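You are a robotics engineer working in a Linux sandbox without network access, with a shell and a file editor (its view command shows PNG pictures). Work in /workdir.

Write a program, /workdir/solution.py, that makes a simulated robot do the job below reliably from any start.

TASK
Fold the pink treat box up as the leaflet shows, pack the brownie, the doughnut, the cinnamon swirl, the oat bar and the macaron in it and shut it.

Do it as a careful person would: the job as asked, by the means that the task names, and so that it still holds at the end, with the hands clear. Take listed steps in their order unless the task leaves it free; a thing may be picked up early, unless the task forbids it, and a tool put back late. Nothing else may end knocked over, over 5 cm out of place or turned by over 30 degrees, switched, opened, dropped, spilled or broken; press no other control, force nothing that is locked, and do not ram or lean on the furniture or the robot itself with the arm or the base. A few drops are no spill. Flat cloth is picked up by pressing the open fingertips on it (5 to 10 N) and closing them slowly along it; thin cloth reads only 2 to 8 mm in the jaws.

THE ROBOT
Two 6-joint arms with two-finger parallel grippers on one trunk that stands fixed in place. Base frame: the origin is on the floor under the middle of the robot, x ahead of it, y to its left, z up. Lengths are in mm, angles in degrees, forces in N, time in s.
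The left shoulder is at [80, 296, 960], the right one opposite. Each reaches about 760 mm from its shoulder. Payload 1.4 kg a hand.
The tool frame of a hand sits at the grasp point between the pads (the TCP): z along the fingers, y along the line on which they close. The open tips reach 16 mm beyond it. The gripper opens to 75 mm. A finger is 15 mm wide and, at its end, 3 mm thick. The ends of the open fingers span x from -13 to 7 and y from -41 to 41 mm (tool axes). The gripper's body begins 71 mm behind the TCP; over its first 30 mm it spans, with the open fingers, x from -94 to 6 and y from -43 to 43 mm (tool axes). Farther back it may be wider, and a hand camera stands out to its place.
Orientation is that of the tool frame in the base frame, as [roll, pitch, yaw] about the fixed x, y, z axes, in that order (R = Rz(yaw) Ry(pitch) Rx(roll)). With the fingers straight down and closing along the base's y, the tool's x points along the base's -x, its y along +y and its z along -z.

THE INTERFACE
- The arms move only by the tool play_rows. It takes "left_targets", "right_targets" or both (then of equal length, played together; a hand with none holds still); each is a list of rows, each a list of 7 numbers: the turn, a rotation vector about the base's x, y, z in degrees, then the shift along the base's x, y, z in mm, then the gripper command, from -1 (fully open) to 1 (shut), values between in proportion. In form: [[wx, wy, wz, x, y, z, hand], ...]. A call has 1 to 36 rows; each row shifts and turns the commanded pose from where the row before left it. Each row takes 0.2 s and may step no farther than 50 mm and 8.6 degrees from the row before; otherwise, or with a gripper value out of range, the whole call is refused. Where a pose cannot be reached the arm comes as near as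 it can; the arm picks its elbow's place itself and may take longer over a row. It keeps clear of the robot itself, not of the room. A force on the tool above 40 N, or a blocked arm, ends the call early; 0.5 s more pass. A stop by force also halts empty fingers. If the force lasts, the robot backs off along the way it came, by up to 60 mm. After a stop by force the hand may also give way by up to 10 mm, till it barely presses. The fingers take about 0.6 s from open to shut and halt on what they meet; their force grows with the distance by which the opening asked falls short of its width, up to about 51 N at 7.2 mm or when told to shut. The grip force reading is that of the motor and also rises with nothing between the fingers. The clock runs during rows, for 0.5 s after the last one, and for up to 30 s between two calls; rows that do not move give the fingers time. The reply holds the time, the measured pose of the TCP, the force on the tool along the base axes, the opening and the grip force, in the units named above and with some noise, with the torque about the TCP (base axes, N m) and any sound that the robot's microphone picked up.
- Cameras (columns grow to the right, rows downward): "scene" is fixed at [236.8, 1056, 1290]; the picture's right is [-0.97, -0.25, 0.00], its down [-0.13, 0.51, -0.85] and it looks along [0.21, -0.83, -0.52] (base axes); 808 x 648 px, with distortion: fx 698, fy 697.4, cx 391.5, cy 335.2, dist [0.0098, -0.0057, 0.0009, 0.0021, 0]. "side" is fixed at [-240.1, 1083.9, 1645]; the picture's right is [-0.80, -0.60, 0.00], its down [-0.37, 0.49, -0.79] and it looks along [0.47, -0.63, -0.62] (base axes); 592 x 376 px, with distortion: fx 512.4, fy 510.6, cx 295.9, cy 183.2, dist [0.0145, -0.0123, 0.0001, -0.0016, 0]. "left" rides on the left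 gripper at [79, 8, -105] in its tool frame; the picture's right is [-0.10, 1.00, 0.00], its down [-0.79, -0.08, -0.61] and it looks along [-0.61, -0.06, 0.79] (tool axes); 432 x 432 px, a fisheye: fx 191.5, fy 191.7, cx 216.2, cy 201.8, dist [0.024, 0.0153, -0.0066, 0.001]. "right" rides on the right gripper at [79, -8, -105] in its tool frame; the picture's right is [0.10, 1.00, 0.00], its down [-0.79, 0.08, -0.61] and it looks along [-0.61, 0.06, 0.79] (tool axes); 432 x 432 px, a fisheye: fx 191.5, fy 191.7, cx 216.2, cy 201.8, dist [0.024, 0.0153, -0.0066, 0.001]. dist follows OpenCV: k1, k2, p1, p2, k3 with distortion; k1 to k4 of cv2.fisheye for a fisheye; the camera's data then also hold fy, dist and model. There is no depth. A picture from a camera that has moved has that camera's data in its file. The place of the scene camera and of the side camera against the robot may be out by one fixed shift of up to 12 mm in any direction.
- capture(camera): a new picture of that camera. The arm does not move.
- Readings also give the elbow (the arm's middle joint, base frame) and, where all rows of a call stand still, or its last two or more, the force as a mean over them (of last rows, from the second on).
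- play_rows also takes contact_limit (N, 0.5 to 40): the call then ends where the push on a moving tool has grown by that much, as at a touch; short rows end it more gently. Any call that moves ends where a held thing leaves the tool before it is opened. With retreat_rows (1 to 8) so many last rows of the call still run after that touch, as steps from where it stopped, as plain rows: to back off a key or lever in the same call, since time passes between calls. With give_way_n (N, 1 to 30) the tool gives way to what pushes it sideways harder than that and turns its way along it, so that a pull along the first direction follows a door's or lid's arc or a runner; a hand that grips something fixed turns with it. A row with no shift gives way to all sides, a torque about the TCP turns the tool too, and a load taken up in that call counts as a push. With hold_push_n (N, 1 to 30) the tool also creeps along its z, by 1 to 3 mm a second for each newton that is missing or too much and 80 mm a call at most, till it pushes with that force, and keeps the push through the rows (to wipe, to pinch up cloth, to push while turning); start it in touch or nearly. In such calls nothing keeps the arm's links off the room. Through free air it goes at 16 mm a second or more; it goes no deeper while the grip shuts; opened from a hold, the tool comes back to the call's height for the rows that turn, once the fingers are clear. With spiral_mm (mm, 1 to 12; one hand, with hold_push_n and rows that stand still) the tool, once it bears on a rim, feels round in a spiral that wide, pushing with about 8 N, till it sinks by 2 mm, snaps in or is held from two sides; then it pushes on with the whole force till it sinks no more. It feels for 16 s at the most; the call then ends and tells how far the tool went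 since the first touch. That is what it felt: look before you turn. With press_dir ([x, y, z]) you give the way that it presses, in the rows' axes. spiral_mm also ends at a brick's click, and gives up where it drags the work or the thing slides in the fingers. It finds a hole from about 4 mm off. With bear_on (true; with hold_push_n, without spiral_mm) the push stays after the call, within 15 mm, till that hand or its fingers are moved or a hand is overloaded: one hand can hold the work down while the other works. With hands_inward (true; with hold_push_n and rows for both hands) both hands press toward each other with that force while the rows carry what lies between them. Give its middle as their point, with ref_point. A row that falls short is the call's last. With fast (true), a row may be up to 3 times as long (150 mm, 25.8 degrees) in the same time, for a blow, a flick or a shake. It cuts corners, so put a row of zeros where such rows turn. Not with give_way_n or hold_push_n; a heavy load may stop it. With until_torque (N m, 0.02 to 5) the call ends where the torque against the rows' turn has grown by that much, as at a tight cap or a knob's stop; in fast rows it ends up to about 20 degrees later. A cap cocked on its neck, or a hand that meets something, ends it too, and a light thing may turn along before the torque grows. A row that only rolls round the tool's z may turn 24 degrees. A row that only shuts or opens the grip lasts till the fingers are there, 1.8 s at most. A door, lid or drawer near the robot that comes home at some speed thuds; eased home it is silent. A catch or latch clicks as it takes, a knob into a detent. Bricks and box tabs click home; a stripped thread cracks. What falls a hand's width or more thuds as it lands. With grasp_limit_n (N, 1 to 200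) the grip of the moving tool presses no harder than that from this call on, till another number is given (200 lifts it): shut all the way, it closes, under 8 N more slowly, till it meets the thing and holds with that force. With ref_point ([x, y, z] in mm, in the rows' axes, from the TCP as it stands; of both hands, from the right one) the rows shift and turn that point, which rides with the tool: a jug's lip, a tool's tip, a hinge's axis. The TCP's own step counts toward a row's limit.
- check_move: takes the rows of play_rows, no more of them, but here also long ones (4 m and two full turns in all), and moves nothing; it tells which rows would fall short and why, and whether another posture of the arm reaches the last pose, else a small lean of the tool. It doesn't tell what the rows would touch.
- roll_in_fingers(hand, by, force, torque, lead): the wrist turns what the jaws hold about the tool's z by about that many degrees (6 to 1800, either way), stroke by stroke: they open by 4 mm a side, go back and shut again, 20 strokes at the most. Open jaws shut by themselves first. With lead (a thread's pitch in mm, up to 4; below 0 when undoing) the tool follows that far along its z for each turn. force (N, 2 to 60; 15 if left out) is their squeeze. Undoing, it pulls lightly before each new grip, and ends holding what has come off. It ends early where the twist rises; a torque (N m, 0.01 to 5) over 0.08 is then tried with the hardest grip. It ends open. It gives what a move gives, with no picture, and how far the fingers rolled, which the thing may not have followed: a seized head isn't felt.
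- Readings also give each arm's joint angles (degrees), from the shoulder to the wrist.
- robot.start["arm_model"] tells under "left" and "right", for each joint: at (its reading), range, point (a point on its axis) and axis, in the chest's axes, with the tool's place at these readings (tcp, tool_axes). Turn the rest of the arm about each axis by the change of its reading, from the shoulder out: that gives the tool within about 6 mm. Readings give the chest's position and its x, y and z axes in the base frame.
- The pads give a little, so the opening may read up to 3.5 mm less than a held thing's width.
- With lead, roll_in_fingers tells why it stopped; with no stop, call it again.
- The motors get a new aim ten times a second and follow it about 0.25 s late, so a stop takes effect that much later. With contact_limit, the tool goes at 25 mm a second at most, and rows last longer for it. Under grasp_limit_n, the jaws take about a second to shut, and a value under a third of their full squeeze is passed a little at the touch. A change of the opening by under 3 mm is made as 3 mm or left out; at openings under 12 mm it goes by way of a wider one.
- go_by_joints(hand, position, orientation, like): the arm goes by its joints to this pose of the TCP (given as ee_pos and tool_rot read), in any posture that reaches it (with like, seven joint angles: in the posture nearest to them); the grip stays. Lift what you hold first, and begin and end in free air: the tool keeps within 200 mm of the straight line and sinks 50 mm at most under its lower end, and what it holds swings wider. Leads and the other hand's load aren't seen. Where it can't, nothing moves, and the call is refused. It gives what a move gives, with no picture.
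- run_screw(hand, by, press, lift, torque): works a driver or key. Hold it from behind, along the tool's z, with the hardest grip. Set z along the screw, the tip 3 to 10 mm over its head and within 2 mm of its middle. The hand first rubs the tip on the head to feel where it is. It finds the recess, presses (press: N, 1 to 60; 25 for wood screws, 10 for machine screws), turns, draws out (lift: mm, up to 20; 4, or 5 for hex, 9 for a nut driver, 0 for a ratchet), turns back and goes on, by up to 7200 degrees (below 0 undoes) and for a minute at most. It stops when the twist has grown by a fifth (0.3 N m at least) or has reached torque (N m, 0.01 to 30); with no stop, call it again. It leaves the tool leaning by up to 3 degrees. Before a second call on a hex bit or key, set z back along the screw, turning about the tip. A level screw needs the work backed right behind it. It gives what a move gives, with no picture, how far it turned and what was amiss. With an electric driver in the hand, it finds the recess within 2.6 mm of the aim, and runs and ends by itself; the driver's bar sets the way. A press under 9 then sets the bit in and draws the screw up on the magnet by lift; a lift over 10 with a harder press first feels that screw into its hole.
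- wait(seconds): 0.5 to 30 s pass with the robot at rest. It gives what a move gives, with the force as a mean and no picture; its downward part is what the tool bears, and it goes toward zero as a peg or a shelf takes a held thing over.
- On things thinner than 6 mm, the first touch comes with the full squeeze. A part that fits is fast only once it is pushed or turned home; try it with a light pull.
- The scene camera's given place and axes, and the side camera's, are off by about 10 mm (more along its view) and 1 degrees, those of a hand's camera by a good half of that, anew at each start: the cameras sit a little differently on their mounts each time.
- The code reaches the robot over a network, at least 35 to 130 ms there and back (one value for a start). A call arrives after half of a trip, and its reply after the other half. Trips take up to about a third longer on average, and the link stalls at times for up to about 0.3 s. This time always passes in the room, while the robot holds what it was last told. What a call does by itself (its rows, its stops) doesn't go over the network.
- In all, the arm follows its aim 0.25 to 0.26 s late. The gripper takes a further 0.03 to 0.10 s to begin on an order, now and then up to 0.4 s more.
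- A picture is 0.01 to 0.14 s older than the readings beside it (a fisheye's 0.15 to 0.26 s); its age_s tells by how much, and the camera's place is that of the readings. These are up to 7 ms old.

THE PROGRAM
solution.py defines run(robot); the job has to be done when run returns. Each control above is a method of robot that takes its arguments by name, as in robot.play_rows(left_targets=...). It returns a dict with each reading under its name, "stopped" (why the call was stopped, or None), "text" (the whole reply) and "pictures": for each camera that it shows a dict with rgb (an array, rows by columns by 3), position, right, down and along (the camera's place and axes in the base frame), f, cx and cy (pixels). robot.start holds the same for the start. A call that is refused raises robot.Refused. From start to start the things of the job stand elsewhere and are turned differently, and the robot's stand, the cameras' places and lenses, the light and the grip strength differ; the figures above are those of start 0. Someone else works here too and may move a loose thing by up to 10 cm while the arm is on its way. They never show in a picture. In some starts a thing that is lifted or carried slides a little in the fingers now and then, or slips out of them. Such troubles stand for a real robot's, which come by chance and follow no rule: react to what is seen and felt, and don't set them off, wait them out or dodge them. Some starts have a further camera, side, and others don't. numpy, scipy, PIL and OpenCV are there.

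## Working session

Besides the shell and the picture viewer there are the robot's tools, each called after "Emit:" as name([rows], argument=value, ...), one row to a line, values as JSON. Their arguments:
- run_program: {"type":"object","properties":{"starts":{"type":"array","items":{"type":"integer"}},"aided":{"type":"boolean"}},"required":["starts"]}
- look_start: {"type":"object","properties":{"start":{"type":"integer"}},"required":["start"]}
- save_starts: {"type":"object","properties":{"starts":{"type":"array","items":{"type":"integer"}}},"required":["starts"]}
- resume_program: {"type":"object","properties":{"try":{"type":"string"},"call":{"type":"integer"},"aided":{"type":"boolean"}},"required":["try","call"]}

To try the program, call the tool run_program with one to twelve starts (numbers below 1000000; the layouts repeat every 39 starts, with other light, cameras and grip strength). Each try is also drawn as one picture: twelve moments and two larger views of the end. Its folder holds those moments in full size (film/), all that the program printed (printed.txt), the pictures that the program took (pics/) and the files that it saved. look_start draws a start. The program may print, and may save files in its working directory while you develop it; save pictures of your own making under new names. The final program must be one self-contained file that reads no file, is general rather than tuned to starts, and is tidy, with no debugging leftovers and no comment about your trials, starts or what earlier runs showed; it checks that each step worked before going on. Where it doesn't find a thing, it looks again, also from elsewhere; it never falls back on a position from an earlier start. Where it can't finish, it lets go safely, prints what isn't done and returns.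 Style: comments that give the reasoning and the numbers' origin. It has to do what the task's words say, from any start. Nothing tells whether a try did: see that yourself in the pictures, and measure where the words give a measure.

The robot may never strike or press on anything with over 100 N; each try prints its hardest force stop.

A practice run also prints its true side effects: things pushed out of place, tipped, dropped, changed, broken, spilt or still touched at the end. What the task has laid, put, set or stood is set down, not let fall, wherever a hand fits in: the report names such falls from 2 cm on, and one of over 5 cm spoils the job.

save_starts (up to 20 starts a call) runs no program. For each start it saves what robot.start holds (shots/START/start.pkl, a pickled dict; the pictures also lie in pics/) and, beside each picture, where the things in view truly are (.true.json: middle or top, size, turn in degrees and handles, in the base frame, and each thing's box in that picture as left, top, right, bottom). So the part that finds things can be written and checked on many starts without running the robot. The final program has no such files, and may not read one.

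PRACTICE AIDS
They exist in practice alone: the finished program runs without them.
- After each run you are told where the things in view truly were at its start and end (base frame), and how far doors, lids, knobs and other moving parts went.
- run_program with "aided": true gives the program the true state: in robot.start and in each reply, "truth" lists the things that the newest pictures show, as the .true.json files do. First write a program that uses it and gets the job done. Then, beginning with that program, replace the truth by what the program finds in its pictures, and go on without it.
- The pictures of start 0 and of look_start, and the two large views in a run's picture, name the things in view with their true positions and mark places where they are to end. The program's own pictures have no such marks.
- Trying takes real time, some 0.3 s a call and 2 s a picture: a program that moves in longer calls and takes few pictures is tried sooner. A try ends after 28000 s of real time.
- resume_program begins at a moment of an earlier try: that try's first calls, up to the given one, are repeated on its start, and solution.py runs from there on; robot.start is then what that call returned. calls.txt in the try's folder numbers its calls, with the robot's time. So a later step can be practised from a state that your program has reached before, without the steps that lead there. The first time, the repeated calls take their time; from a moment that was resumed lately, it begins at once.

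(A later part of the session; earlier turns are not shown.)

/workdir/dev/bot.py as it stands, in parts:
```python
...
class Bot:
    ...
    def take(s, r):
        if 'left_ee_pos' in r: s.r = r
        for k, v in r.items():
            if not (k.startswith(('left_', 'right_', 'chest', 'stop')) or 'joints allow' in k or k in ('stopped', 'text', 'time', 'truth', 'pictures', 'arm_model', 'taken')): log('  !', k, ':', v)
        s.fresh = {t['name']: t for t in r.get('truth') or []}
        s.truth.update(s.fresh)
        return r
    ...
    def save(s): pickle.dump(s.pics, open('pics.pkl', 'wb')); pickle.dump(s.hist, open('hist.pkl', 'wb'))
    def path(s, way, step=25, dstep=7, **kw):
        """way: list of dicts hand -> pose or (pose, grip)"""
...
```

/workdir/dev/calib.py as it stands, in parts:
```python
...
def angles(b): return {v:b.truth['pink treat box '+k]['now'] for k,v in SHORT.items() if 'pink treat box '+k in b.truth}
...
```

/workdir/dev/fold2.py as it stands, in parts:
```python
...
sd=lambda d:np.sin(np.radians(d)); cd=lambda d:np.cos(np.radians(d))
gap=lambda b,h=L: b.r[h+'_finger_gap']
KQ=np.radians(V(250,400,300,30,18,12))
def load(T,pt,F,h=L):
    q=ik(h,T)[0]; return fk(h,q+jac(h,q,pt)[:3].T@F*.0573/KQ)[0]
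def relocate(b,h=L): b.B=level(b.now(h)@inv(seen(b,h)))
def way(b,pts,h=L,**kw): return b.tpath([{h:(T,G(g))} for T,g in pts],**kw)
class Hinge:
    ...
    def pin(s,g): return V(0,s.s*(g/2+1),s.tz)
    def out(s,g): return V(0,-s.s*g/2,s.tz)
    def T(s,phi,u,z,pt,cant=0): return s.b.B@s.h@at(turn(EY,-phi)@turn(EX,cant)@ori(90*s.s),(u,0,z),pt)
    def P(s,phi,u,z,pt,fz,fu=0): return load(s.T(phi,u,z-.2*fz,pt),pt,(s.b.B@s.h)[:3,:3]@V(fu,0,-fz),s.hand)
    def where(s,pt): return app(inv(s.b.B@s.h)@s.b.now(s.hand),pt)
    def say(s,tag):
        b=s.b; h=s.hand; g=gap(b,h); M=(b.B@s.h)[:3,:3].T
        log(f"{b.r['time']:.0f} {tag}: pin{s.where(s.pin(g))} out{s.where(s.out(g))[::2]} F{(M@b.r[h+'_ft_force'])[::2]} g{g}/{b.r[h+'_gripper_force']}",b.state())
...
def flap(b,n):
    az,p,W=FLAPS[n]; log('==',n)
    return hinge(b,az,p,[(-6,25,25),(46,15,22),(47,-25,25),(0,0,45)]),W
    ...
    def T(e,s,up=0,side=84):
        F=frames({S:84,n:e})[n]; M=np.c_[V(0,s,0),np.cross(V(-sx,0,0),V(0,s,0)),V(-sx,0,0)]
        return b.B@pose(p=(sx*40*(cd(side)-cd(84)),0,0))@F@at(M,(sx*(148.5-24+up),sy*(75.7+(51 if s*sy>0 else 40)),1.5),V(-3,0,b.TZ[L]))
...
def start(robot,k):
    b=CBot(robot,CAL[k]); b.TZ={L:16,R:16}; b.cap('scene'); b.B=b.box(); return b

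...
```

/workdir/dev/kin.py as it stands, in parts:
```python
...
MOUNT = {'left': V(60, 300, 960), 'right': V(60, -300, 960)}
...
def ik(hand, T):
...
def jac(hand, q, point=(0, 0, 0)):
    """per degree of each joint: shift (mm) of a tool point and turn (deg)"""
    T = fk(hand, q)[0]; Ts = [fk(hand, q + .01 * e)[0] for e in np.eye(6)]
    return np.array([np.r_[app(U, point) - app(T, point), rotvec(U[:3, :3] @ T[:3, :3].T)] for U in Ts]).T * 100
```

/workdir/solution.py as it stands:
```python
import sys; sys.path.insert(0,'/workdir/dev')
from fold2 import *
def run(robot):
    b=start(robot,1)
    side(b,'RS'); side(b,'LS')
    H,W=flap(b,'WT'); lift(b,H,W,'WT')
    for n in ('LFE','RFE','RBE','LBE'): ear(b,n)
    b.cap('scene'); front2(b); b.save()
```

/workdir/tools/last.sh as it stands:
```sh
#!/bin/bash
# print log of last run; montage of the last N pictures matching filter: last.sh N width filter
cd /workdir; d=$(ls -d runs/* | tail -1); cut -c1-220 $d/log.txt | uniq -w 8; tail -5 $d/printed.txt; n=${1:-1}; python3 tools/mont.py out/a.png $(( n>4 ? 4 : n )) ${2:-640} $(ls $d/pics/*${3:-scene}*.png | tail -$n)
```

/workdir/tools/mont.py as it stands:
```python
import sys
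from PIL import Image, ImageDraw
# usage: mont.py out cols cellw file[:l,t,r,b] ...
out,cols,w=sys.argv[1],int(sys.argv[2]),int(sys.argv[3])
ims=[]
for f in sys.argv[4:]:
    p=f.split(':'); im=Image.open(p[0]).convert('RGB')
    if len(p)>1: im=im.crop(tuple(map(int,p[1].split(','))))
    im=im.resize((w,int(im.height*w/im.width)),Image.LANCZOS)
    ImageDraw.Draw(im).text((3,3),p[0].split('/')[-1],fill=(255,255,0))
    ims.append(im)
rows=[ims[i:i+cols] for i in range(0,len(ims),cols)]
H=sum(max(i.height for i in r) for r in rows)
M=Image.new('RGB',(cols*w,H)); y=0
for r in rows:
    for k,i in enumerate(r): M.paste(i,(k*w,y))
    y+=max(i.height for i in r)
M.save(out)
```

Emit:
run_program(starts=[1], aided=true)

```text
start 1: the program crashed; ended at 262 s after 111 calls; force stops 4, the hardest at 50 N; side effects: treat box is still touched; treat box inner is still touched; treat box left side is still touched; picture: runs/039_start1/film.png
truly, at the start (base frame, mm): pink treat box middle [395.0, 230.0, 741.0], turned -2.0 degrees; brownie middle [275.0, -77.0, 766.0], turned -86.0 degrees; pink treat box inside top [395.0, 232.0, 743.0], turned -2.0 degrees; doughnut middle [359.0, -76.0, 763.0], turned -90.0 degrees; cinnamon swirl middle [445.0, -76.0, 763.0], turned -50.0 degrees; oat bar middle [299.0, -180.0, 763.0], turned -3.0 degrees; macaron middle [419.0, -179.0, 764.0], turned -90.0 degrees; pink treat box front wall middle [391.0, 124.0, 741.0], turned to -0.0 degrees (shut 90.0, open 0.0); pink treat box wall top middle [390.0, 95.0, 741.0], turned to -0.0 degrees (shut 90.0, open 0.0); pink treat box left front ear middle [268.0, 130.0, 741.0], turned to -0.0 degrees (shut 90.0, open 0.0); pink treat box left side middle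 [272.0, 235.0, 741.0], turned to 0.0 degrees (shut 90.0, open 0.0); pink treat box inner wall middle [389.0, 65.0, 741.0], turned to -0.0 degrees (shut 90.0, open 0.0); pink treat box right front ear middle [514.0, 120.0, 741.0], turned to -0.0 degrees (shut 90.0, open 0.0); pink treat box right side middle [518.0, 225.0, 741.0], turned to 0.0 degrees (shut 90.0, open 0.0); pink treat box back wall middle [400.0, 336.0, 741.0], turned to -0.0 degrees (shut 90.0, open 0.0); pink treat box left back ear middle [277.0, 340.0, 741.0], turned to 0.0 degrees (shut 90.0, open 0.0)
truly, at the end (base frame, mm): pink treat box middle [386.0, 245.0, 741.0], turned -4.0 degrees; brownie middle [275.0, -77.0, 766.0], turned -86.0 degrees; pink treat box inside top [386.0, 247.0, 743.0], turned -4.0 degrees; doughnut middle [359.0, -76.0, 763.0], turned -90.0 degrees; cinnamon swirl middle [445.0, -76.0, 763.0], turned -50.0 degrees; oat bar middle [299.0, -180.0, 763.0], turned -3.0 degrees; macaron middle [419.0, -179.0, 764.0], turned -90.0 degrees; pink treat box inner wall middle [380.0, 170.0, 802.0], turned to 88.1 degrees (shut 90.0, open 0.0); pink treat box wall top middle [378.0, 145.0, 794.0], turned to 14.4 degrees (shut 90.0, open 0.0); pink treat box front wall middle [379.0, 156.0, 766.0], turned to 66.8 degrees (shut 90.0, open 0.0); pink treat box left side middle [263.0, 254.0, 745.0], turned to 7.1 degrees (shut 90.0, open 0.0); pink treat box right front ear middle [453.0, 161.0, 773.0], turned to 83.6 degrees (shut 90.0, open 0.0); pink treat box left back ear middle [271.0, 359.0, 745.0], turned to 0.0 degrees (shut 90.0, open 0.0); pink treat box back wall middle [393.0, 351.0, 741.0], turned to 0.0 degrees (shut 90.0, open 0.0); pink treat box left front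 ear middle [256.0, 149.0, 745.0], turned to 0.1 degrees (shut 90.0, open 0.0); pink treat box right side middle [487.0, 238.0, 768.0], turned to 79.0 degrees (shut 90.0, open 0.0)
truly, parts that move: pink treat box front wall turns from 90 (shut) to 0 (open) degrees: -0 at the start, -0.2 to 76.5 on the way, 66.8 at the end; pink treat box wall top turns from 90 (shut) to 0 (open) degrees: -0 at the start, -0.1 to 14.4 on the way, 14.4 at the end; pink treat box left front ear turns from 90 (shut) to 0 (open) degrees: -0 at the start, -0 to 0.2 on the way, 0.1 at the end; pink treat box left side turns from 90 (shut) to 0 (open) degrees: 0 at the start, 0 to 11.3 on the way, 7.1 at the end; pink treat box inner wall turns from 90 (shut) to 0 (open) degrees: -0 at the start, -0.1 to 88.1 on the way, 88.1 at the end; pink treat box right front ear turns from 90 (shut) to 0 (open) degrees: -0 at the start, -19.6 to 148.7 on the way, 83.6 at the end; pink treat box right side turns from 90 (shut) to 0 (open) degrees: 0 at the start, 0 to 146 on the way, 79 at the end; pink treat box back wall turns from 90 (shut) to 0 (open) degrees: -0 at the start, -0.1 to 0.1 on the way, 0 at the end
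Traceback (most recent call last):
  File "solution.py", line 8, in run
    b.cap('scene'); front2(b); b.save()
                    ~~~~~~^^^
  File "/workdir/dev/fold2.py", line 144, in front2
    way(b,[(H.T(phi,u,z,H.pin(g),cant(b,H,phi)),g)],R,step=6,dstep=4); H.say(f'roll {ab} {u:.0f},{z:.0f}')
                                 ~~~~^^^^^^^^^
  File "/workdir/dev/fold2.py", line 134, in cant
    return next(c for c in (0,5,-5,10,-10,15,-15,20,-20,25,-25,30,-30,35,-35) if ik(H.hand,H.T(phi,-10,60,TIP,c))[1]>5)
StopIteration
```

```bash
cd /workdir && tools/last.sh 4 500 _
```

```text
== RS
11 bite: pin[-7.6 -1.1  0.2] out[51.3 -2.4] F[ 1.7 20.3] g58.0/14.7 box 396,230,741,-2,t0 RS=1
13 top: pin[-4.5 -0.7  0.1] out[31.1 21.6] F[-2.7 17.3] g40.6/0.1 box 395,230,741,-2,t0 RS=7
15 let go: pin[-7.9 -0.7 14.9] out[43.8 47.5] F[ 1.9 -1.6] g60.1/0.1 box 394,231,742,-2,t0 RS=7
24 bite: pin[-10.6  -1.   -0.9] out[49.2 -3.5] F[ 4.4 21. ] g58.9/17.1 box 394,231,741,-2,t0 RS=8
27 top: pin[-3.2 -0.2  7.3] out[26.9 38.9] F[3.5 7.7] g42.6/8.4 box 388,231,741,-2,t0 RS=53
29 let go: pin[-6.8  0.2 19.4] out[36.9 65.3] F[ 1.1 -2.3] g62.4/0.0 box 388,231,742,-2,t0 RS=22
38 nip: pin[12.7 -1.5 12.1] out[41.3 12.4] F[-0.  10.9] g27.6/21.1 box 384,231,741,-3,t0 RS=31
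43 up: pin[-0.9 -1.3 39. ] out[ 5.2 39. ] F[2.1 4.6] g5.1/18.1 box 382,231,741,-2,t0 RS=78
UNREACH left [ -5.3  56.7 154.1 -95.8   3.2 -91.5] -7.801088329914776
  ! left hand out of reach, approached as far as the arm can : row 11 (row 11: joint 4 at its end (1 is at the shoulder); short by 3.0 mm and 3.0 degrees)
STOP 
46 over: pin[-23.4  -2.3  24.7] out[-20.7  30.3] F[0.7 2. ] g5.2/24.2 box 396,228,741,-2,t0 RFE=-8 RBE=-8 RS=140
UNREACH left [ -5.3  56.5 154.2 -95.7   3.2 -91.5] -7.703038919283927
  ! left hand out of reach, approached as far as the arm can : row 1 (row 1: joint 4 at its end (1 is at the shoulder); short by 12.0 mm and 1.0 degrees)
STOP 
54 free: pin[-25.   -1.6  21.7] out[-23.1  25.7] F[-1.9  7.5] g3.4/57.6 box 397,228,741,-1,t0 RFE=-20 RBE=-20 RS=146
== LS
margins [1.  2.8]
STOP stopped in row 8 (left hand): the force on the tool passed its limit at 50 N (th
66 bite: pin[-5.5 -2.8  0.9] out[51.6 -1.1] F[ 4.7 24.3] g56.2/13.6 box 368,232,741,-3,t0 RS=84
69 top: pin[-3.1 -3.   2.8] out[31.6 22.9] F[-0.7 10.4] g39.1/0.0 box 368,232,741,-3,t0 LS=6 RS=84
70 let go: pin[-6.6 -1.2 15.9] out[44.1 47.7] F[ 0.7 -0.3] g58.9/0.0 box 368,232,742,-3,t0 LS=6 RS=84
78 bite: pin[-7.2 -2.5  0.7] out[48.7 -1.4] F[ 5.1 25.7] g54.9/17.8 box 377,233,741,-3,t0 LS=6 RS=84
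STOP stopped in row 8 (left hand): the force on the tool passed its limit at 40 N (th
80 top: pin[-1.7 -1.3  4.1] out[45.6 21.1] F[0.2 2.4] g49.2/0.0 box 378,233,742,-3,t0 LS=8 RS=84
82 let go: pin[-9.4 -1.2 13. ] out[39.9 62.4] F[-0.7 -1.6] g68.8/0.0 box 378,233,742,-3,t0 LS=8 RS=84
STOP stopped in row 3 (left hand): the force on the tool passed its limit at 45 N (th
90 bite: pin[ 3.3 -0.9 -1.7] out[60.5 -3.2] F[ 3.8 34.9] g56.2/16.4 box 375,232,741,-3,t0 LS=8 RS=84
STOP stopped in row 2 (left hand): the force on the tool passed its limit at 42 N (th
91 top: pin[-0.2  0.7  1.8] out[55.2 -0.1] F[ 3.1 25. ] g54.4/6.1 box 376,232,741,-3,t0 LS=9 RS=84
94 let go: pin[-1.7 -0.3 10.4] out[49.6 65.2] F[ 0.  -0.7] g74.0/0.0 box 372,232,742,-3,t0 LS=9 RS=84
102 nip: pin[ 9.1 -0.1  3.7] out[52.9  4.7] F[ 2.8 14.1] g42.8/21.4 box 372,232,741,-3,t0 LS=11 RS=84
107 up: pin[ 1.6 -1.  44.9] out[ 2.6 44.9] F[ 1.9 -0.1] g0.0/44.6 box 376,232,742,-3,t0 LS=7 RS=84
110 over: pin[-29.6  -1.   28.9] out[-28.9  29.7] F[3.1 0.5] g0.0/44.3 box 376,232,742,-3,t0 RBE=-6 LS=7 RS=84
120 free: pin[-12.8  -1.2  77.5] out[28.1 76.1] F[-0.4 -1.3] g40.0/0.1 box 376,232,742,-3,t0 LS=7 RS=84
== WT
131 bite: pin[-6.9 -5.7 -0.1] out[55.  -2.8] F[ 1.3 26.4] g60.9/13.9 box 376,231,742,-3,t0 RFE=-6 LS=7 RS=84
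134 top: pin[-1.9 -2.9  1.7] out[43.  29.8] F[ 0.4 22.4] g52.0/15.4 box 376,233,742,-3,t0 WT=12 IW=24 RFE=-6 LS=7 RS=84
135 let go: pin[-7.3 -3.2 11.7] out[55.  50.3] F[-0.5 -1.9] g72.3/0.0 box 376,234,742,-3,t0 WT=0 IW=6 RFE=-6 LS=7 RS=84
143 bite: pin[-5.  -6.1 -0. ] out[57.1 -2.7] F[ 4.4 26.8] g61.2/16.6 box 376,232,742,-3,t0 WT=1 IW=6 RFE=-6 LS=7 RS=84
146 top: pin[ 1.1 -2.2  4.9] out[33.8 38.4] F[ 2.6 14. ] g45.8/14.3 box 375,238,742,-2,t0 WT=11 IW=44 RFE=-6 LS=7 RS=84
148 let go: pin[-4.1 -3.7 14.4] out[42.5 62.2] F[ 0.7 -0.9] g65.7/0.0 box 375,240,742,-2,t0 IW=17 RFE=-6 LS=7 RS=84
156 bite: pin[-3.6 -5.5 -0. ] out[56.1 -2.7] F[ 3.2 28.3] g58.8/16.6 box 375,236,742,-2,t0 WT=1 IW=17 RFE=-6 LS=7 RS=84
159 top: pin[ 2.6 -1.2  3.9] out[34.3 36.2] F[ 5.  11.7] g44.2/7.0 box 375,240,742,-2,t0 WT=9 IW=60 RFE=-6 LS=7 RS=84
161 let go: pin[-2.4 -3.2 12.5] out[43.4 59.5] F[ 1.2 -1.6] g64.6/0.1 box 375,242,742,-2,t0 IW=26 RFE=-6 LS=7 RS=84
== LFE [ 31.4 -60.7]
box 375,242,742,-2,t0 IW=26 RFE=-6 LS=7 RS=84
== RFE [-54.1  10.5]
box 382,252,742,-7,t0 IW=26 RFE=77 RBE=-6 LS=7 RS=83
== RBE [ 23.9 -54.8]
box 385,245,742,-4,t0 RFE=76 RBE=79 LS=7 RS=84 RW=1
== LBE [-60.2  32.6]
box 385,245,742,-4,t0 RBE=79 LS=7 RS=84
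245.9 pin: l p[321.  259.2 756.8] e[ 5.5 -3.   3.8] r[-2.1 -2.5 -0.5] F[-2.5  3.4 26.8] g74.7 | box 385,245,741,-4,t0 RFE=76 RBE=78 LS=7 RS=84 
margins [-3.6 -9.5]
256 under: pin[73.8 -1.3 30.9] out[74.6 30.3] F[4.6 2. ] g0.0/39.6 box 385,245,741,-4,t0 FW=3 WT=11 IW=51 RFE=76 RBE=78 LS=7
258 arc: pin[ 0.9 -1.1 97.8] out[ 1.7 97.2] F[5.4 0.8] g0.0/39.5 box 385,245,741,-4,t0 FW=65 WT=10 IW=46 RFE=83 RBE=78 LS=7
259 roll 135 -15,90: pin[-14.5  -0.9  93.4] out[-13.6  92.9] F[4.8 2.5] g0.0/40.1 box 385,245,741,-4,t0 FW=72 WT=11 IW=51 RFE=85 LS=7 RS=79
260 roll 155 -22,77: pin[-28.2   0.5  84.8] out[-8.6 76.9] F[-0.6  3.8] g20.1/0.9 box 386,245,741,-4,t0 FW=76 WT=14 IW=60 RFE=86 LS=7 RS=79
262 roll 175 -26,64: pin[-23.   -0.   68.2] out[37.  58.2] F[0.8 9.4] g59.8/0.0 box 386,245,741,-4,t0 FW=67 WT=14 IW=88 RFE=84 LS=7 RS=79
    way(b,[(H.T(phi,u,z,H.pin(g),cant(b,H,phi)),g)],R,step=6,dstep=4); H.say(f'roll {ab} {u:.0f},{z:.0f}')
                                 ~~~~^^^^^^^^^
  File "/workdir/dev/fold2.py", line 134, in cant
    return next(c for c in (0,5,-5,10,-10,15,-15,20,-20,25,-25,30,-30,35,-35) if ik(H.hand,H.T(phi,-10,60,TIP,c))[1]>5)
StopIteration
```

```bash
cd /workdir
grep -n -A12 "up:" runs/036_start1/log.txt | cut -c1-200 | head -40; cat runs/036_start1/solution.py; sed -n 30,50p runs/036_start1/calls.txt
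```

```text
16:69 up: pin[-4.  -1.2 34.8] out[-0.1 34.8] F[0.1 3. ] g2.9/15.2 box 383,230,741,-3,t0 IW=20 RS=88
17-71 over: pin[-24.9  -1.6  24.4] out[-22.4  26.9] F[-0.3  3.6] g2.5/20.4 box 387,229,742,-2,t0 IW=20 RS=134
18-74 down: pin[-64.    0.2   5.7] out[-23.3  13.4] F[-1.7  0.3] g40.4/0.2 box 340,234,742,-4,t0 IW=20 RS=75
19-76 flat: pin[-75.6   2.8   2.6] out[-29.3   2.2] F[-1.9  4. ] g45.3/0.0 box 338,234,741,-4,t0 IW=20 RS=69
20-80 free: pin[-37.    0.6  33.8] out[ 9.3 34. ] F[-2.8  0.5] g45.3/0.1 box 336,234,742,-4,t0 IW=20 RS=63
21-== LS
22-margins [1.4 3.1]
23-  ! left hand out of reach, approached as far as the arm can : row 8 (row 8: the arm would meet the robot's body; short by 6.0 mm and 0.0 degrees)
24-STOP 
25-STOP stopped in row 5 (left hand): the force on the tool passed its limit at 47 N (th
26-89 bite: pin[12.9 -2.7  0.1] out[52.8  0.3] F[-0.  31.8] g38.9/0.0 box 336,234,742,-4,t0 IW=20 LBE=1 RS=63
27-92 top: pin[ 9.9 -2.8  2. ] out[43.6 21.9] F[-2.8 19.2] g38.1/0.1 box 336,234,741,-4,t0 IW=20 LBE=1 RS=63
28-94 let go: pin[ 5.1 -2.3 15.4] out[55.2 46.3] F[-0.4 -1.2] g57.8/0.0 box 336,234,742,-4,t0 IW=20 LBE=1 RS=63
--
57:122 up: pin[-2.4 -0.6 54.8] out[-1.4 54.8] F[1.5 0.4] g0.0/0.0 box 329,230,742,-4,t0 IW=20 LFE=0 LBE=1 RS=63
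58-124 over: pin[-43.5  -0.1  37.8] out[-42.8  38.5] F[2.3 0.2] g0.0/0.0 box 329,230,742,-4,t0 IW=20 LFE=0 LBE=1 RS=63
59-127 down: pin[-83.1   0.1   5. ] out[-42.8  12.2] F[-1.1 -1.2] g40.0/0.1 box 329,230,742,-4,t0 IW=20 LFE=0 LBE=1 RS=63
60-128 flat: pin[-89.   -3.6   3.6] out[-43.    3.4] F[-0.1  1.3] g45.0/0.0 box 329,230,742,-4,t0 IW=20 LFE=0 LBE=1 RS=63
61-133 free: pin[-31.1  -0.6  54.1] out[14.9 54. ] F[-1.6 -0.3] g45.0/0.0 box 329,230,742,-4,t0 IW=20 LFE=0 LBE=1 RS=63
62-== LFE [ 21.5 -55.9]
63-  ! left hand out of reach, approached as far as the arm can : row 26 (row 26: the arm would meet the robot's body; short by 3.0 mm and 5.0 degrees)
64-STOP 
65-  ! left hand out of reach, approached as far as the arm can : row 1 (row 1: the arm would meet the robot's body; short by 6.0 mm and 5.0 degrees)
66-STOP 
67-  ! left hand out of reach, approached as far as the arm can : row 1 (row 1: the arm would meet the robot's body; short by 10.0 mm and 7.0 degrees)
68-STOP 
69-box 329,230,742,-4,t0 IW=20 LFE=0 LBE=1 RS=63
import sys; sys.path.insert(0,'/workdir/dev')
from fold2 import *
def run(robot):
    b=start(robot,1)
    H,W=flap(b,'IW'); lift(b,H,W,'IW')
    side(b,'RS'); side(b,'LS')
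    for n in ('LFE','RFE','RBE','LBE'): ear(b,n)
    b.cap('scene'); front(b); b.save()
30 57.7 s play_rows
31 57.8 s capture
32 64.1 s play_rows
33 65.4 s play_rows
34 66.4 s play_rows
35 67.5 s play_rows
36 68.7 s play_rows
37 71.1 s play_rows
38 74.1 s play_rows
39 75.5 s play_rows
40 78.1 s wait
41 80.1 s play_rows
42 83.5 s play_rows
43 83.7 s capture
44 85.9 s play_rows
45 87.6 s play_rows
46 89.4 s play_rows
47 92.0 s play_rows
48 93.7 s play_rows
49 95.7 s play_rows
50 95.8 s capture
```

```bash
cd /workdir && cat >> dev/fold2.py <<'E'
def flatten(b,H,W,top=160,hold=5,f=20,dbg=1):
    r=W-15; c=-W-9; p=H.pin(74)
    way(b,[(H.T(0,1.5,W-18,H.out(20)),20),(H.T(0,3,W-18,H.out(45)),45),(H.T(2,c,30,p),74),(H.T(5,c,8,p),74)]+[(H.P(5,c,3,p,f*k),74) for k in (0,.4,.7,1)],step=15,grasp_limit_n=200); H.say('pin')
    c=H.where(p)[0]
    def st(a,k=1):
        u,z=r*cd(a)+1.5*sd(a)-c,r*sd(a)-1.5*cd(a)-1.5; g=74+k*(np.hypot(u,z)-75); return H.P(5+k*(np.degrees(np.arctan2(z,u))-5),c,3,H.pin(g),f),g
    way(b,[st(95,k) for k in np.linspace(0,1,9)[1:]]); H.say('95')
    for a in np.linspace(95,top,11)[1:].reshape(5,2): way(b,[st(x) for x in a]); H.say(f'{a[-1]:.0f}')
    if hold: b.take(b.robot.wait(seconds=hold)); H.say('held')
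    b.cap('scene')
    way(b,[st(a) for a in np.linspace(top,90,6)[1:]]+[(H.P(20,c,3,p,f/2),74),(H.P(15,c,3,p,3),74),(H.T(10,c,8,p),74),(H.T(3,c+15,30,p),74)]); H.say('rest')
E
cat > solution.py <<'E'
import sys; sys.path.insert(0,'/workdir/dev')
from fold2 import *
def run(robot):
    b=start(robot,1)
    H,W=flap(b,'RS'); flatten(b,H,W); b.cap('scene'); b.save()
E
```

```text
(no output)
```

Emit:
resume_program(try="037_start1", call=36, aided=true)

```text
start 1: the program ran to its end; ended at 89 s after 12 calls; force stops 2, the hardest at 40 N; side effects: none; picture: runs/040_start1/film.png
truly, at the start (base frame, mm): pink treat box middle [395.0, 230.0, 741.0], turned -2.0 degrees; brownie middle [275.0, -77.0, 766.0], turned -86.0 degrees; pink treat box inside top [395.0, 232.0, 743.0], turned -2.0 degrees; doughnut middle [359.0, -76.0, 763.0], turned -90.0 degrees; cinnamon swirl middle [445.0, -76.0, 763.0], turned -50.0 degrees; oat bar middle [299.0, -180.0, 763.0], turned -3.0 degrees; macaron middle [419.0, -179.0, 764.0], turned -90.0 degrees; pink treat box front wall middle [391.0, 124.0, 741.0], turned to -0.0 degrees (shut 90.0, open 0.0); pink treat box wall top middle [390.0, 95.0, 741.0], turned to -0.0 degrees (shut 90.0, open 0.0); pink treat box left front ear middle [268.0, 130.0, 741.0], turned to -0.0 degrees (shut 90.0, open 0.0); pink treat box left side middle [272.0, 235.0, 741.0], turned to 0.0 degrees (shut 90.0, open 0.0); pink treat box inner wall middle [389.0, 65.0, 741.0], turned to -0.0 degrees (shut 90.0, open 0.0); pink treat box right front ear middle [514.0, 120.0, 741.0], turned to -0.0 degrees (shut 90.0, open 0.0); pink treat box right side middle [518.0, 225.0, 741.0], turned to 0.0 degrees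 (shut 90.0, open 0.0); pink treat box back wall middle [400.0, 336.0, 741.0], turned to -0.0 degrees (shut 90.0, open 0.0); pink treat box left back ear middle [277.0, 340.0, 741.0], turned to 0.0 degrees (shut 90.0, open 0.0)
truly, at the end (base frame, mm): pink treat box middle [340.0, 236.0, 742.0], turned -5.0 degrees; brownie middle [275.0, -77.0, 766.0], turned -86.0 degrees; pink treat box inside top [340.0, 238.0, 743.0], turned -5.0 degrees; doughnut middle [359.0, -76.0, 763.0], turned -90.0 degrees; cinnamon swirl middle [445.0, -76.0, 763.0], turned -50.0 degrees; oat bar middle [299.0, -180.0, 763.0], turned -3.0 degrees; macaron middle [419.0, -179.0, 764.0], turned -90.0 degrees; pink treat box right side middle [457.0, 226.0, 757.0], turned to 34.9 degrees (shut 90.0, open 0.0); pink treat box right back ear middle [466.0, 331.0, 757.0], turned to 0.0 degrees (shut 90.0, open 0.0); pink treat box right front ear middle [449.0, 122.0, 757.0], turned to 0.0 degrees (shut 90.0, open 0.0); pink treat box back wall middle [348.0, 342.0, 742.0], turned to -0.0 degrees (shut 90.0, open 0.0); pink treat box front wall middle [331.0, 131.0, 742.0], turned to 0.3 degrees (shut 90.0, open 0.0); pink treat box wall top middle [328.0, 101.0, 742.0], turned to -0.2 degrees (shut 90.0, open 0.0); pink treat box inner wall middle [326.0, 73.0, 751.0], turned to 20.3 degrees (shut 90.0, open 0.0); pink treat box right lid wing middle [469.0, 436.0, 742.0], turned to 0.0 degrees (shut 90.0, open 0.0); box leaflet middle [706.0, 138.0, 873.0], turned -81.0 degrees
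truly, parts that move: pink treat box front wall turns from 90 (shut) to 0 (open) degrees: -0 at the start, -0.1 to 0.3 on the way, 0.3 at the end; pink treat box wall top turns from 90 (shut) to 0 (open) degrees: -0 at the start, -0.2 to 10.4 on the way, -0.2 at the end; pink treat box left front ear turns from 90 (shut) to 0 (open) degrees: -0 at the start, -0 to -0 on the way, 0 at the end; pink treat box left side turns from 90 (shut) to 0 (open) degrees: 0 at the start, 0 to 0.1 on the way, 0.1 at the end; pink treat box inner wall turns from 90 (shut) to 0 (open) degrees: -0 at the start, -0.1 to 49.8 on the way, 20.3 at the end; pink treat box right front ear turns from 90 (shut) to 0 (open) degrees: -0 at the start, -0 to -0 on the way, 0 at the end; pink treat box right side turns from 90 (shut) to 0 (open) degrees: 0 at the start, 0 to 88.5 on the way, 34.9 at the end; pink treat box back wall turns from 90 (shut) to 0 (open) degrees: -0 at the start, -0 to 0.1 on the way, -0 at the end
```

```bash
cd /workdir && tools/last.sh 2 700 _
```

```text
== RS
72 pin: pin[-59.1   1.7  -0.7] out[15.5  7. ] F[ 0.2 25.3] g74.0/0.1 box 356,234,741,-4,t0 IW=20 RS=30
STOP stopped in row 8 (left hand): the force on the tool passed its limit at 40 N (th
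74 95: pin[-50.7   0.1   2.8] out[ 9.6 34.6] F[-2.9  6.6] g67.2/0.8 box 357,234,741,-4,t0 IW=20 RS=47
76 108: pin[-53.5   2.3  -0.3] out[-6.7 36. ] F[ 3.6 11.3] g58.3/0.0 box 350,236,741,-5,t0 IW=20 RS=53
77 121: pin[-53.1   3.   -0.6] out[-13.6  32.4] F[ 1.3 13.6] g50.5/0.4 box 340,238,741,-5,t0 IW=20 RS=47
STOP stopped in row 2 (left hand): the force on the tool passed its limit at 40 N (th
78 134: pin[-41.4   2.8  10. ] out[-9.6 39.5] F[0.4 0.8] g42.4/0.0 box 341,236,742,-4,t0 IW=20 RS=42
80 147: pin[-53.1   3.7   0. ] out[-26.6  21.3] F[-6.1 22.5] g33.0/0.1 box 340,237,741,-4,t0 IW=20 RS=42
81 160: pin[-53.7   3.9  -2.2] out[-31.   11.2] F[-7.2 25.5] g25.3/0.1 box 341,237,741,-4,t0 IW=20 RS=35
86 held: pin[-53.5   4.1  -2.1] out[-31.   11.2] F[-4.9 24.8] g25.2/0.1 box 341,236,741,-4,t0 IW=20 RS=35
89 rest: pin[-49.9   0.8  25.3] out[24.7 27.4] F[-2.3  0.6] g73.6/0.1 box 340,236,742,-5,t0 IW=20 RS=35
```

```bash
cd /workdir && cat > tools/kq.py <<'E'
import sys,glob,pickle; sys.path.insert(0,'/workdir/dev')
from kin import *
for st in sys.argv[1:]:
  for h in MOUNT:
    D=[]
    for f in sorted(glob.glob(f'runs/*_start{st}/hist.pkl')):
        hs=pickle.load(open(f,'rb'))
        if 'resume' in f or len(hs)<40: continue
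        for m,c,r in hs:
            q=ik(h,m[h])[0]; e=q-ik(h,c[h])[0]; J=jac(h,q)
            tau=J[:3].T@np.array(r[h+'_ft_force'])*.0573+J[3:].T@np.array(r[h+'_ft_torque'])
            D.append(np.r_[e,tau,q])
    D=np.array(D); print(st,h,len(D))
    for j in range(6):
        A=np.c_[D[:,j],np.ones(len(D))]; w=np.ones(len(D))
        for it in range(10):
            x=np.linalg.lstsq(A*w[:,None],D[:,6+j]*w,rcond=None)[0]; r=A@x-D[:,6+j]; s=np.median(np.abs(r)); w=1/np.sqrt(1+(r/3/s)**2)
        print(j+1,'k %.1f Nm/rad  off %.2f Nm  res %.2f  tau range %.1f..%.1f'%(x[0]*57.3,x[1],s,*np.percentile(D[:,6+j],[2,98])))
E
python tools/kq.py 1 3; ls runs | tail -22
```

```text
1 left 295
1 k 1.9 Nm/rad  off 0.21 Nm  res 0.27  tau range -0.7..1.2
2 k 338.8 Nm/rad  off -0.39 Nm  res 0.84  tau range -10.0..0.6
3 k 236.2 Nm/rad  off -0.99 Nm  res 0.95  tau range -5.5..1.2
4 k 13.8 Nm/rad  off -0.07 Nm  res 0.24  tau range -1.5..1.3
5 k 13.6 Nm/rad  off 0.01 Nm  res 0.09  tau range -1.3..0.2
6 k 9.0 Nm/rad  off -0.02 Nm  res 0.05  tau range -0.4..0.3
1 right 295
1 k 0.2 Nm/rad  off -0.01 Nm  res 0.10  tau range -0.4..0.3
2 k -0.3 Nm/rad  off 0.01 Nm  res 0.10  tau range -1.8..0.3
3 k -0.1 Nm/rad  off 0.01 Nm  res 0.12  tau range -0.9..0.5
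4 k 0.8 Nm/rad  off -0.00 Nm  res 0.10  tau range -0.6..0.7
5 k 0.1 Nm/rad  off -0.01 Nm  res 0.06  tau range -0.2..0.2
6 k 0.1 Nm/rad  off 0.00 Nm  res 0.02  tau range -0.1..0.1
3 left 164
1 k 19.8 Nm/rad  off -0.07 Nm  res 0.22  tau range -1.5..0.6
2 k 253.7 Nm/rad  off -1.65 Nm  res 1.47  tau range -11.1..0.5
3 k 80.6 Nm/rad  off -0.69 Nm  res 1.29  tau range -5.9..0.9
4 k 15.1 Nm/rad  off 0.02 Nm  res 0.23  tau range -1.0..1.4
5 k 14.5 Nm/rad  off -0.02 Nm  res 0.09  tau range -1.3..1.3
6 k 8.4 Nm/rad  off 0.02 Nm  res 0.05  tau range -0.4..0.4
3 right 164
1 k -2.6 Nm/rad  off -0.00 Nm  res 0.09  tau range -0.3..0.3
2 k -0.5 Nm/rad  off 0.00 Nm  res 0.09  tau range -0.3..0.3
3 k 0.2 Nm/rad  off -0.03 Nm  res 0.11  tau range -0.6..0.4
4 k -0.3 Nm/rad  off -0.02 Nm  res 0.09  tau range -0.4..0.3
5 k 0.2 Nm/rad  off -0.00 Nm  res 0.05  tau range -0.1..0.1
6 k 0.0 Nm/rad  off -0.00 Nm  res 0.02  tau range -0.1..0.1
021_start1
022_start1
023_start1
024_start3
025_start3
026_start3
027_start3
028_start3
029_start3
030_start3
031_start3
032_start1
032_start3
033_start1
033_start3
034_start1
035_start1
036_start1
037_start1
038_start1
039_start1
040_start1
```

```bash
cd /workdir && cat > tools/kq.py <<'E'
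import sys,glob,pickle,cv2; sys.path.insert(0,'/workdir/dev')
from kin import *
im=np.full((600,1200,3),255,np.uint8); h='left'
for f,col in zip(sys.argv[1:],[(255,0,0),(0,0,255),(0,150,0),(0,0,0)]):
    for m,c,r in pickle.load(open(f'runs/{f}/hist.pkl','rb')):
        q=ik(h,m[h])[0]; e=q-ik(h,c[h])[0]; J=jac(h,q)
        tau=J[:3].T@np.array(r[h+'_ft_force'])*.0573+J[3:].T@np.array(r[h+'_ft_torque'])
        for j in range(6):
            x0,y0=200+400*(j%3),150+300*(j//3); se=(3,3,3,8,8,8)[j]; st=(4,14,8,2,2,1)[j]
            cv2.line(im,(x0-190,y0),(x0+190,y0),(200,)*3); cv2.line(im,(x0,y0-140),(x0,y0+140),(200,)*3); cv2.putText(im,f'j{j+1} +-{se}deg +-{st}Nm',(x0-190,y0-120),0,.5,(0,0,0))
            cv2.circle(im,(int(x0+190*e[j]/se),int(y0-140*tau[j]/st)),2,col,-1)
cv2.imwrite('out/a.png',im)
E
python tools/kq.py 034_start1 037_start1 030_start3 033_start3
```

```text
Traceback (most recent call last):
  File "/workdir/tools/kq.py", line 5, in <module>
    for m,c,r in pickle.load(open(f'runs/{f}/hist.pkl','rb')):
                             ~~~~^^^^^^^^^^^^^^^^^^^^^^^^^^^
FileNotFoundError: [Errno 2] No such file or directory: 'runs/033_start3/hist.pkl'
```

View /workdir/out/a.png

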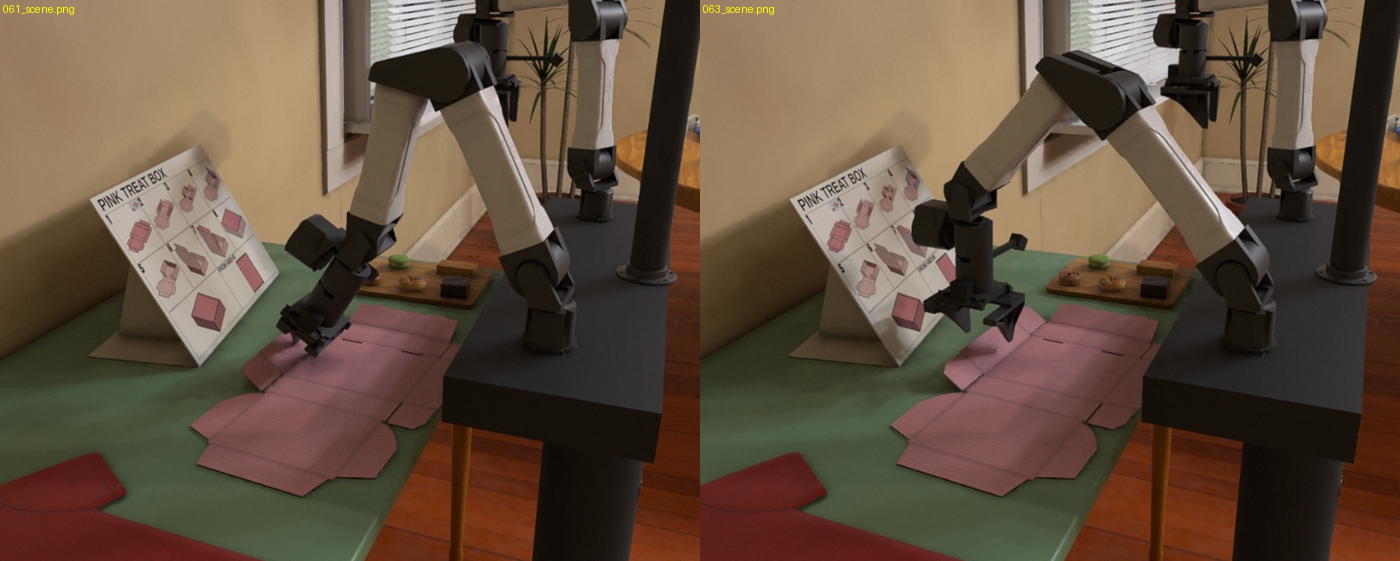

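```bash
cd /workdir && python tools/kq.py 034_start1 037_start1 030_start3
```

```text
(no output)
```

View /workdir/out/a.png

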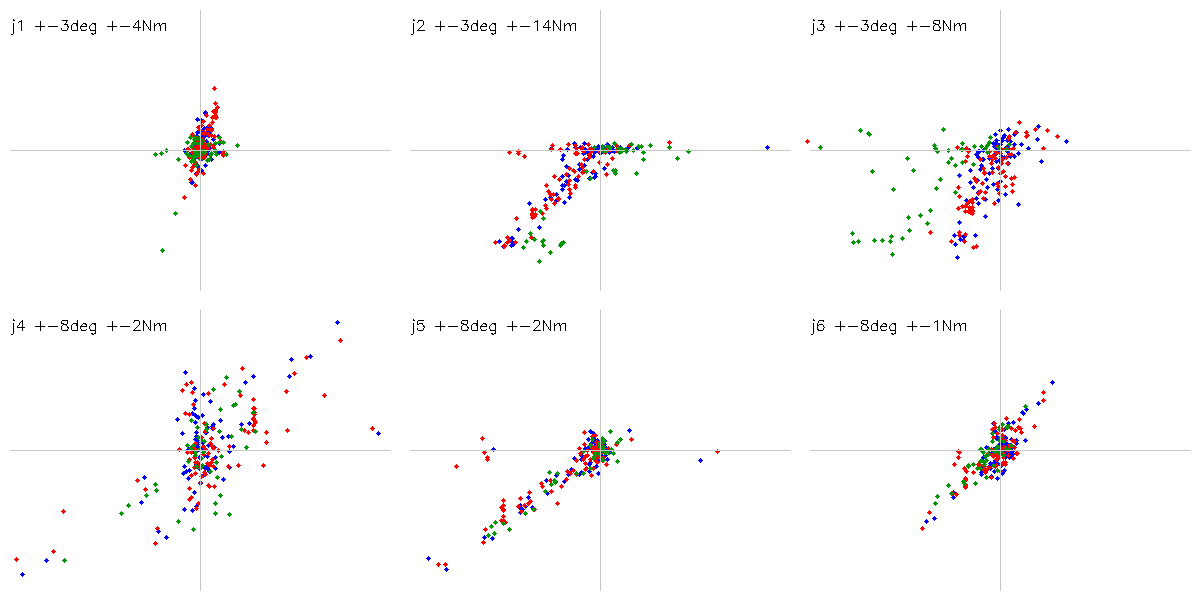

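```bash
cd /workdir
sed -i 's/KQ=np.radians(V(250,400,300,30,18,12))/KQ=np.radians(V(400,380,420,15,14.3,11))/' dev/fold2.py
cat >> dev/fold2.py <<'E'
def flatten(b,H,W,n,top=160,hold=5,f=18):
    relocate(b); th=angles(b)[n]; c=W*cd(th)+7-74; p=H.pin(74); r=W-18
    way(b,[(H.T(3,c,30,p),74),(H.T(3,c,8,p),74)]+[(H.P(3,c,3,p,f*k),74) for k in (0,.4,.7,1)],step=15); H.say('pin')
    c=H.where(p)[0]
    def st(a,k=1):
        u,z=r*cd(a)+1.5*sd(a)-c,r*sd(a)-1.5*cd(a)-1.5; g=74+k*(np.hypot(u,z)-75); return H.P(3+k*(np.degrees(np.arctan2(z,u))-3),c,3,H.pin(g),f),g
    way(b,[st(95,k) for k in np.linspace(0,1,12)[1:]]); H.say('95')
    for a in np.linspace(95,top,11)[1:].reshape(5,2): way(b,[st(x) for x in a]); H.say(f'{a[-1]:.0f}')
    if hold: b.take(b.robot.wait(seconds=hold)); H.say('held')
    b.cap('scene')
    way(b,[st(a) for a in np.linspace(top,90,6)[1:]]+[(H.P(20,c,3,p,f/2),74),(H.P(15,c,3,p,3),74),(H.T(10,c,8,p),74),(H.T(3,c+15,30,p),74)]); H.say('rest')
E
sed -i "s/flatten(b,H,W)/flatten(b,H,W,'RS')/" solution.py
```

```text
(no output)
```

Emit:
resume_program(try="037_start1", call=38, aided=true)

```text
start 1: the program ran to its end; ended at 94 s after 13 calls; force stops 0; side effects: none; picture: runs/041_start1/film.png
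truly, at the start (base frame, mm): pink treat box middle [395.0, 230.0, 741.0], turned -2.0 degrees; brownie middle [275.0, -77.0, 766.0], turned -86.0 degrees; pink treat box inside top [395.0, 232.0, 743.0], turned -2.0 degrees; doughnut middle [359.0, -76.0, 763.0], turned -90.0 degrees; cinnamon swirl middle [445.0, -76.0, 763.0], turned -50.0 degrees; oat bar middle [299.0, -180.0, 763.0], turned -3.0 degrees; macaron middle [419.0, -179.0, 764.0], turned -90.0 degrees; pink treat box front wall middle [391.0, 124.0, 741.0], turned to -0.0 degrees (shut 90.0, open 0.0); pink treat box wall top middle [390.0, 95.0, 741.0], turned to -0.0 degrees (shut 90.0, open 0.0); pink treat box left front ear middle [268.0, 130.0, 741.0], turned to -0.0 degrees (shut 90.0, open 0.0); pink treat box left side middle [272.0, 235.0, 741.0], turned to 0.0 degrees (shut 90.0, open 0.0); pink treat box inner wall middle [389.0, 65.0, 741.0], turned to -0.0 degrees (shut 90.0, open 0.0); pink treat box right front ear middle [514.0, 120.0, 741.0], turned to -0.0 degrees (shut 90.0, open 0.0); pink treat box right side middle [518.0, 225.0, 741.0], turned to 0.0 degrees (shut 90.0, open 0.0); pink treat box back wall middle [400.0, 336.0, 741.0], turned to -0.0 degrees (shut 90.0, open 0.0); pink treat box left back ear middle [277.0, 340.0, 741.0], turned to 0.0 degrees (shut 90.0, open 0.0)
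truly, at the end (base frame, mm): pink treat box middle [389.0, 226.0, 742.0], turned -2.0 degrees; brownie middle [275.0, -77.0, 766.0], turned -86.0 degrees; pink treat box inside top [389.0, 228.0, 743.0], turned -2.0 degrees; doughnut middle [359.0, -76.0, 763.0], turned -90.0 degrees; cinnamon swirl middle [445.0, -76.0, 763.0], turned -50.0 degrees; oat bar middle [299.0, -180.0, 763.0], turned -3.0 degrees; macaron middle [419.0, -179.0, 764.0], turned -90.0 degrees; pink treat box right side middle [488.0, 223.0, 768.0], turned to 83.3 degrees (shut 90.0, open 0.0); pink treat box right back ear middle [492.0, 328.0, 768.0], turned to -1.2 degrees (shut 90.0, open 0.0); pink treat box right front ear middle [486.0, 118.0, 768.0], turned to -1.3 degrees (shut 90.0, open 0.0); pink treat box back wall middle [392.0, 332.0, 742.0], turned to -0.0 degrees (shut 90.0, open 0.0); pink treat box front wall middle [386.0, 120.0, 742.0], turned to 0.1 degrees (shut 90.0, open 0.0); pink treat box wall top middle [385.0, 90.0, 742.0], turned to -0.2 degrees (shut 90.0, open 0.0); pink treat box inner wall middle [384.0, 63.0, 751.0], turned to 20.4 degrees (shut 90.0, open 0.0); pink treat box right lid wing middle [508.0, 432.0, 742.0], turned to 0.0 degrees (shut 90.0, open 0.0); box leaflet middle [706.0, 138.0, 873.0], turned -81.0 degrees
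truly, parts that move: pink treat box front wall turns from 90 (shut) to 0 (open) degrees: -0 at the start, -0 to 0.2 on the way, 0.1 at the end; pink treat box wall top turns from 90 (shut) to 0 (open) degrees: -0 at the start, -0.2 to -0 on the way, -0.2 at the end; pink treat box left front ear turns from 90 (shut) to 0 (open) degrees: -0 at the start, -0 to -0 on the way, -0 at the end; pink treat box left side turns from 90 (shut) to 0 (open) degrees: 0 at the start, 0 to 0 on the way, 0 at the end; pink treat box inner wall turns from 90 (shut) to 0 (open) degrees: -0 at the start, -0 to 20.4 on the way, 20.4 at the end; pink treat box right front ear turns from 90 (shut) to 0 (open) degrees: -0 at the start, -11.7 to -0 on the way, -1.3 at the end; pink treat box right side turns from 90 (shut) to 0 (open) degrees: 0 at the start, 0 to 141.8 on the way, 83.3 at the end; pink treat box back wall turns from 90 (shut) to 0 (open) degrees: -0 at the start, -0.2 to -0 on the way, -0 at the end
```

```bash
cd /workdir && tools/last.sh 2 700 _
```

```text
== RS
78 pin: pin[-47.5   2.8   0.3] out[27.5  3.7] F[ 1.7 23.6] g74.1/0.0 box 389,226,741,-2,t0 IW=20 RS=67
80 95: pin[-50.    2.2  -2. ] out[-5.7 29.7] F[-7.7 27.2] g53.5/0.0 box 390,226,741,-2,t0 IW=20 RS=106
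82 108: pin[-48.9   2.1  -1.6] out[-12.4  29. ] F[-5.2 24.9] g46.6/0.0 box 390,226,741,-2,t0 IW=20 RS=115
83 121: pin[-48.8   2.1  -1.3] out[-18.9  27.4] F[-3.6 20.1] g40.5/0.1 box 390,226,741,-2,t0 IW=20 RS=123
84 134: pin[-49.2   2.2  -1.7] out[-26.2  21.8] F[-2.4 19.4] g31.9/0.1 box 390,226,741,-2,t0 IW=20 RS=132
85 147: pin[-46.8   2.2  -1.6] out[-28.5  17.3] F[ 1.1 13.7] g25.3/2.4 box 390,226,741,-2,t0 IW=20 RFE=-6 RBE=-6 RS=138
86 160: pin[-42.1   3.2   0.8] out[-26.7  14.1] F[ 3.4 10.6] g19.3/5.1 box 390,226,741,-2,t0 IW=20 RFE=-9 RBE=-9 RS=141
91 held: pin[-42.5   3.2   0.5] out[-27.1  13.7] F[ 3.6 10.8] g19.3/4.6 box 390,226,741,-2,t0 IW=20 RFE=-12 RBE=-12 RS=142
94 rest: pin[-32.2   0.8  29.3] out[42.7 33. ] F[-2.2  0.4] g74.0/0.1 box 389,226,742,-2,t0 IW=20 RFE=-1 RBE=-1 RS=83
```

```bash
cd /workdir && cat >> dev/fold2.py <<'E'
def flatten(b,H,W,n,top=160,hold=5,f=15):
    relocate(b); th=angles(b)[n]; c=W*cd(th)+7-74; p=H.pin(74); r=W-14
    way(b,[(H.T(3,c,30,p),74),(H.T(3,c,8,p),74)]+[(H.P(3,c,3,p,f*k),74) for k in (0,.4,.7,1)],step=15); H.say('pin')
    c=H.where(p)[0]
    def st(a,k=1,F=0):
        u,z=r*cd(a)+1.5*sd(a)-c,r*sd(a)-1.5*cd(a)-1.5; g=74+k*(np.hypot(u,z)-75); T=H.P(3+k*(np.degrees(np.arctan2(z,u))-3),c,3,H.pin(g),f-.6*F)
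        return load(T,H.out(g),(b.B@H.h)[:3,:3]@V(0,0,-F)),g
    way(b,[st(95,k) for k in np.linspace(0,1,12)[1:]]); H.say('95')
    for a in np.linspace(95,top,11)[1:].reshape(5,2): way(b,[st(x,1,np.interp(x,[125,160],[0,24])) for x in a]); H.say(f'{a[-1]:.0f}')
    if hold: b.take(b.robot.wait(seconds=hold)); H.say('held')
    b.cap('scene')
    way(b,[st(a) for a in np.linspace(top,90,6)[1:]]+[(H.P(20,c,3,p,f/2),74),(H.P(15,c,3,p,3),74),(H.T(10,c,8,p),74),(H.T(3,c+15,30,p),74)]); H.say('rest')
E
```

```text
(no output)
```

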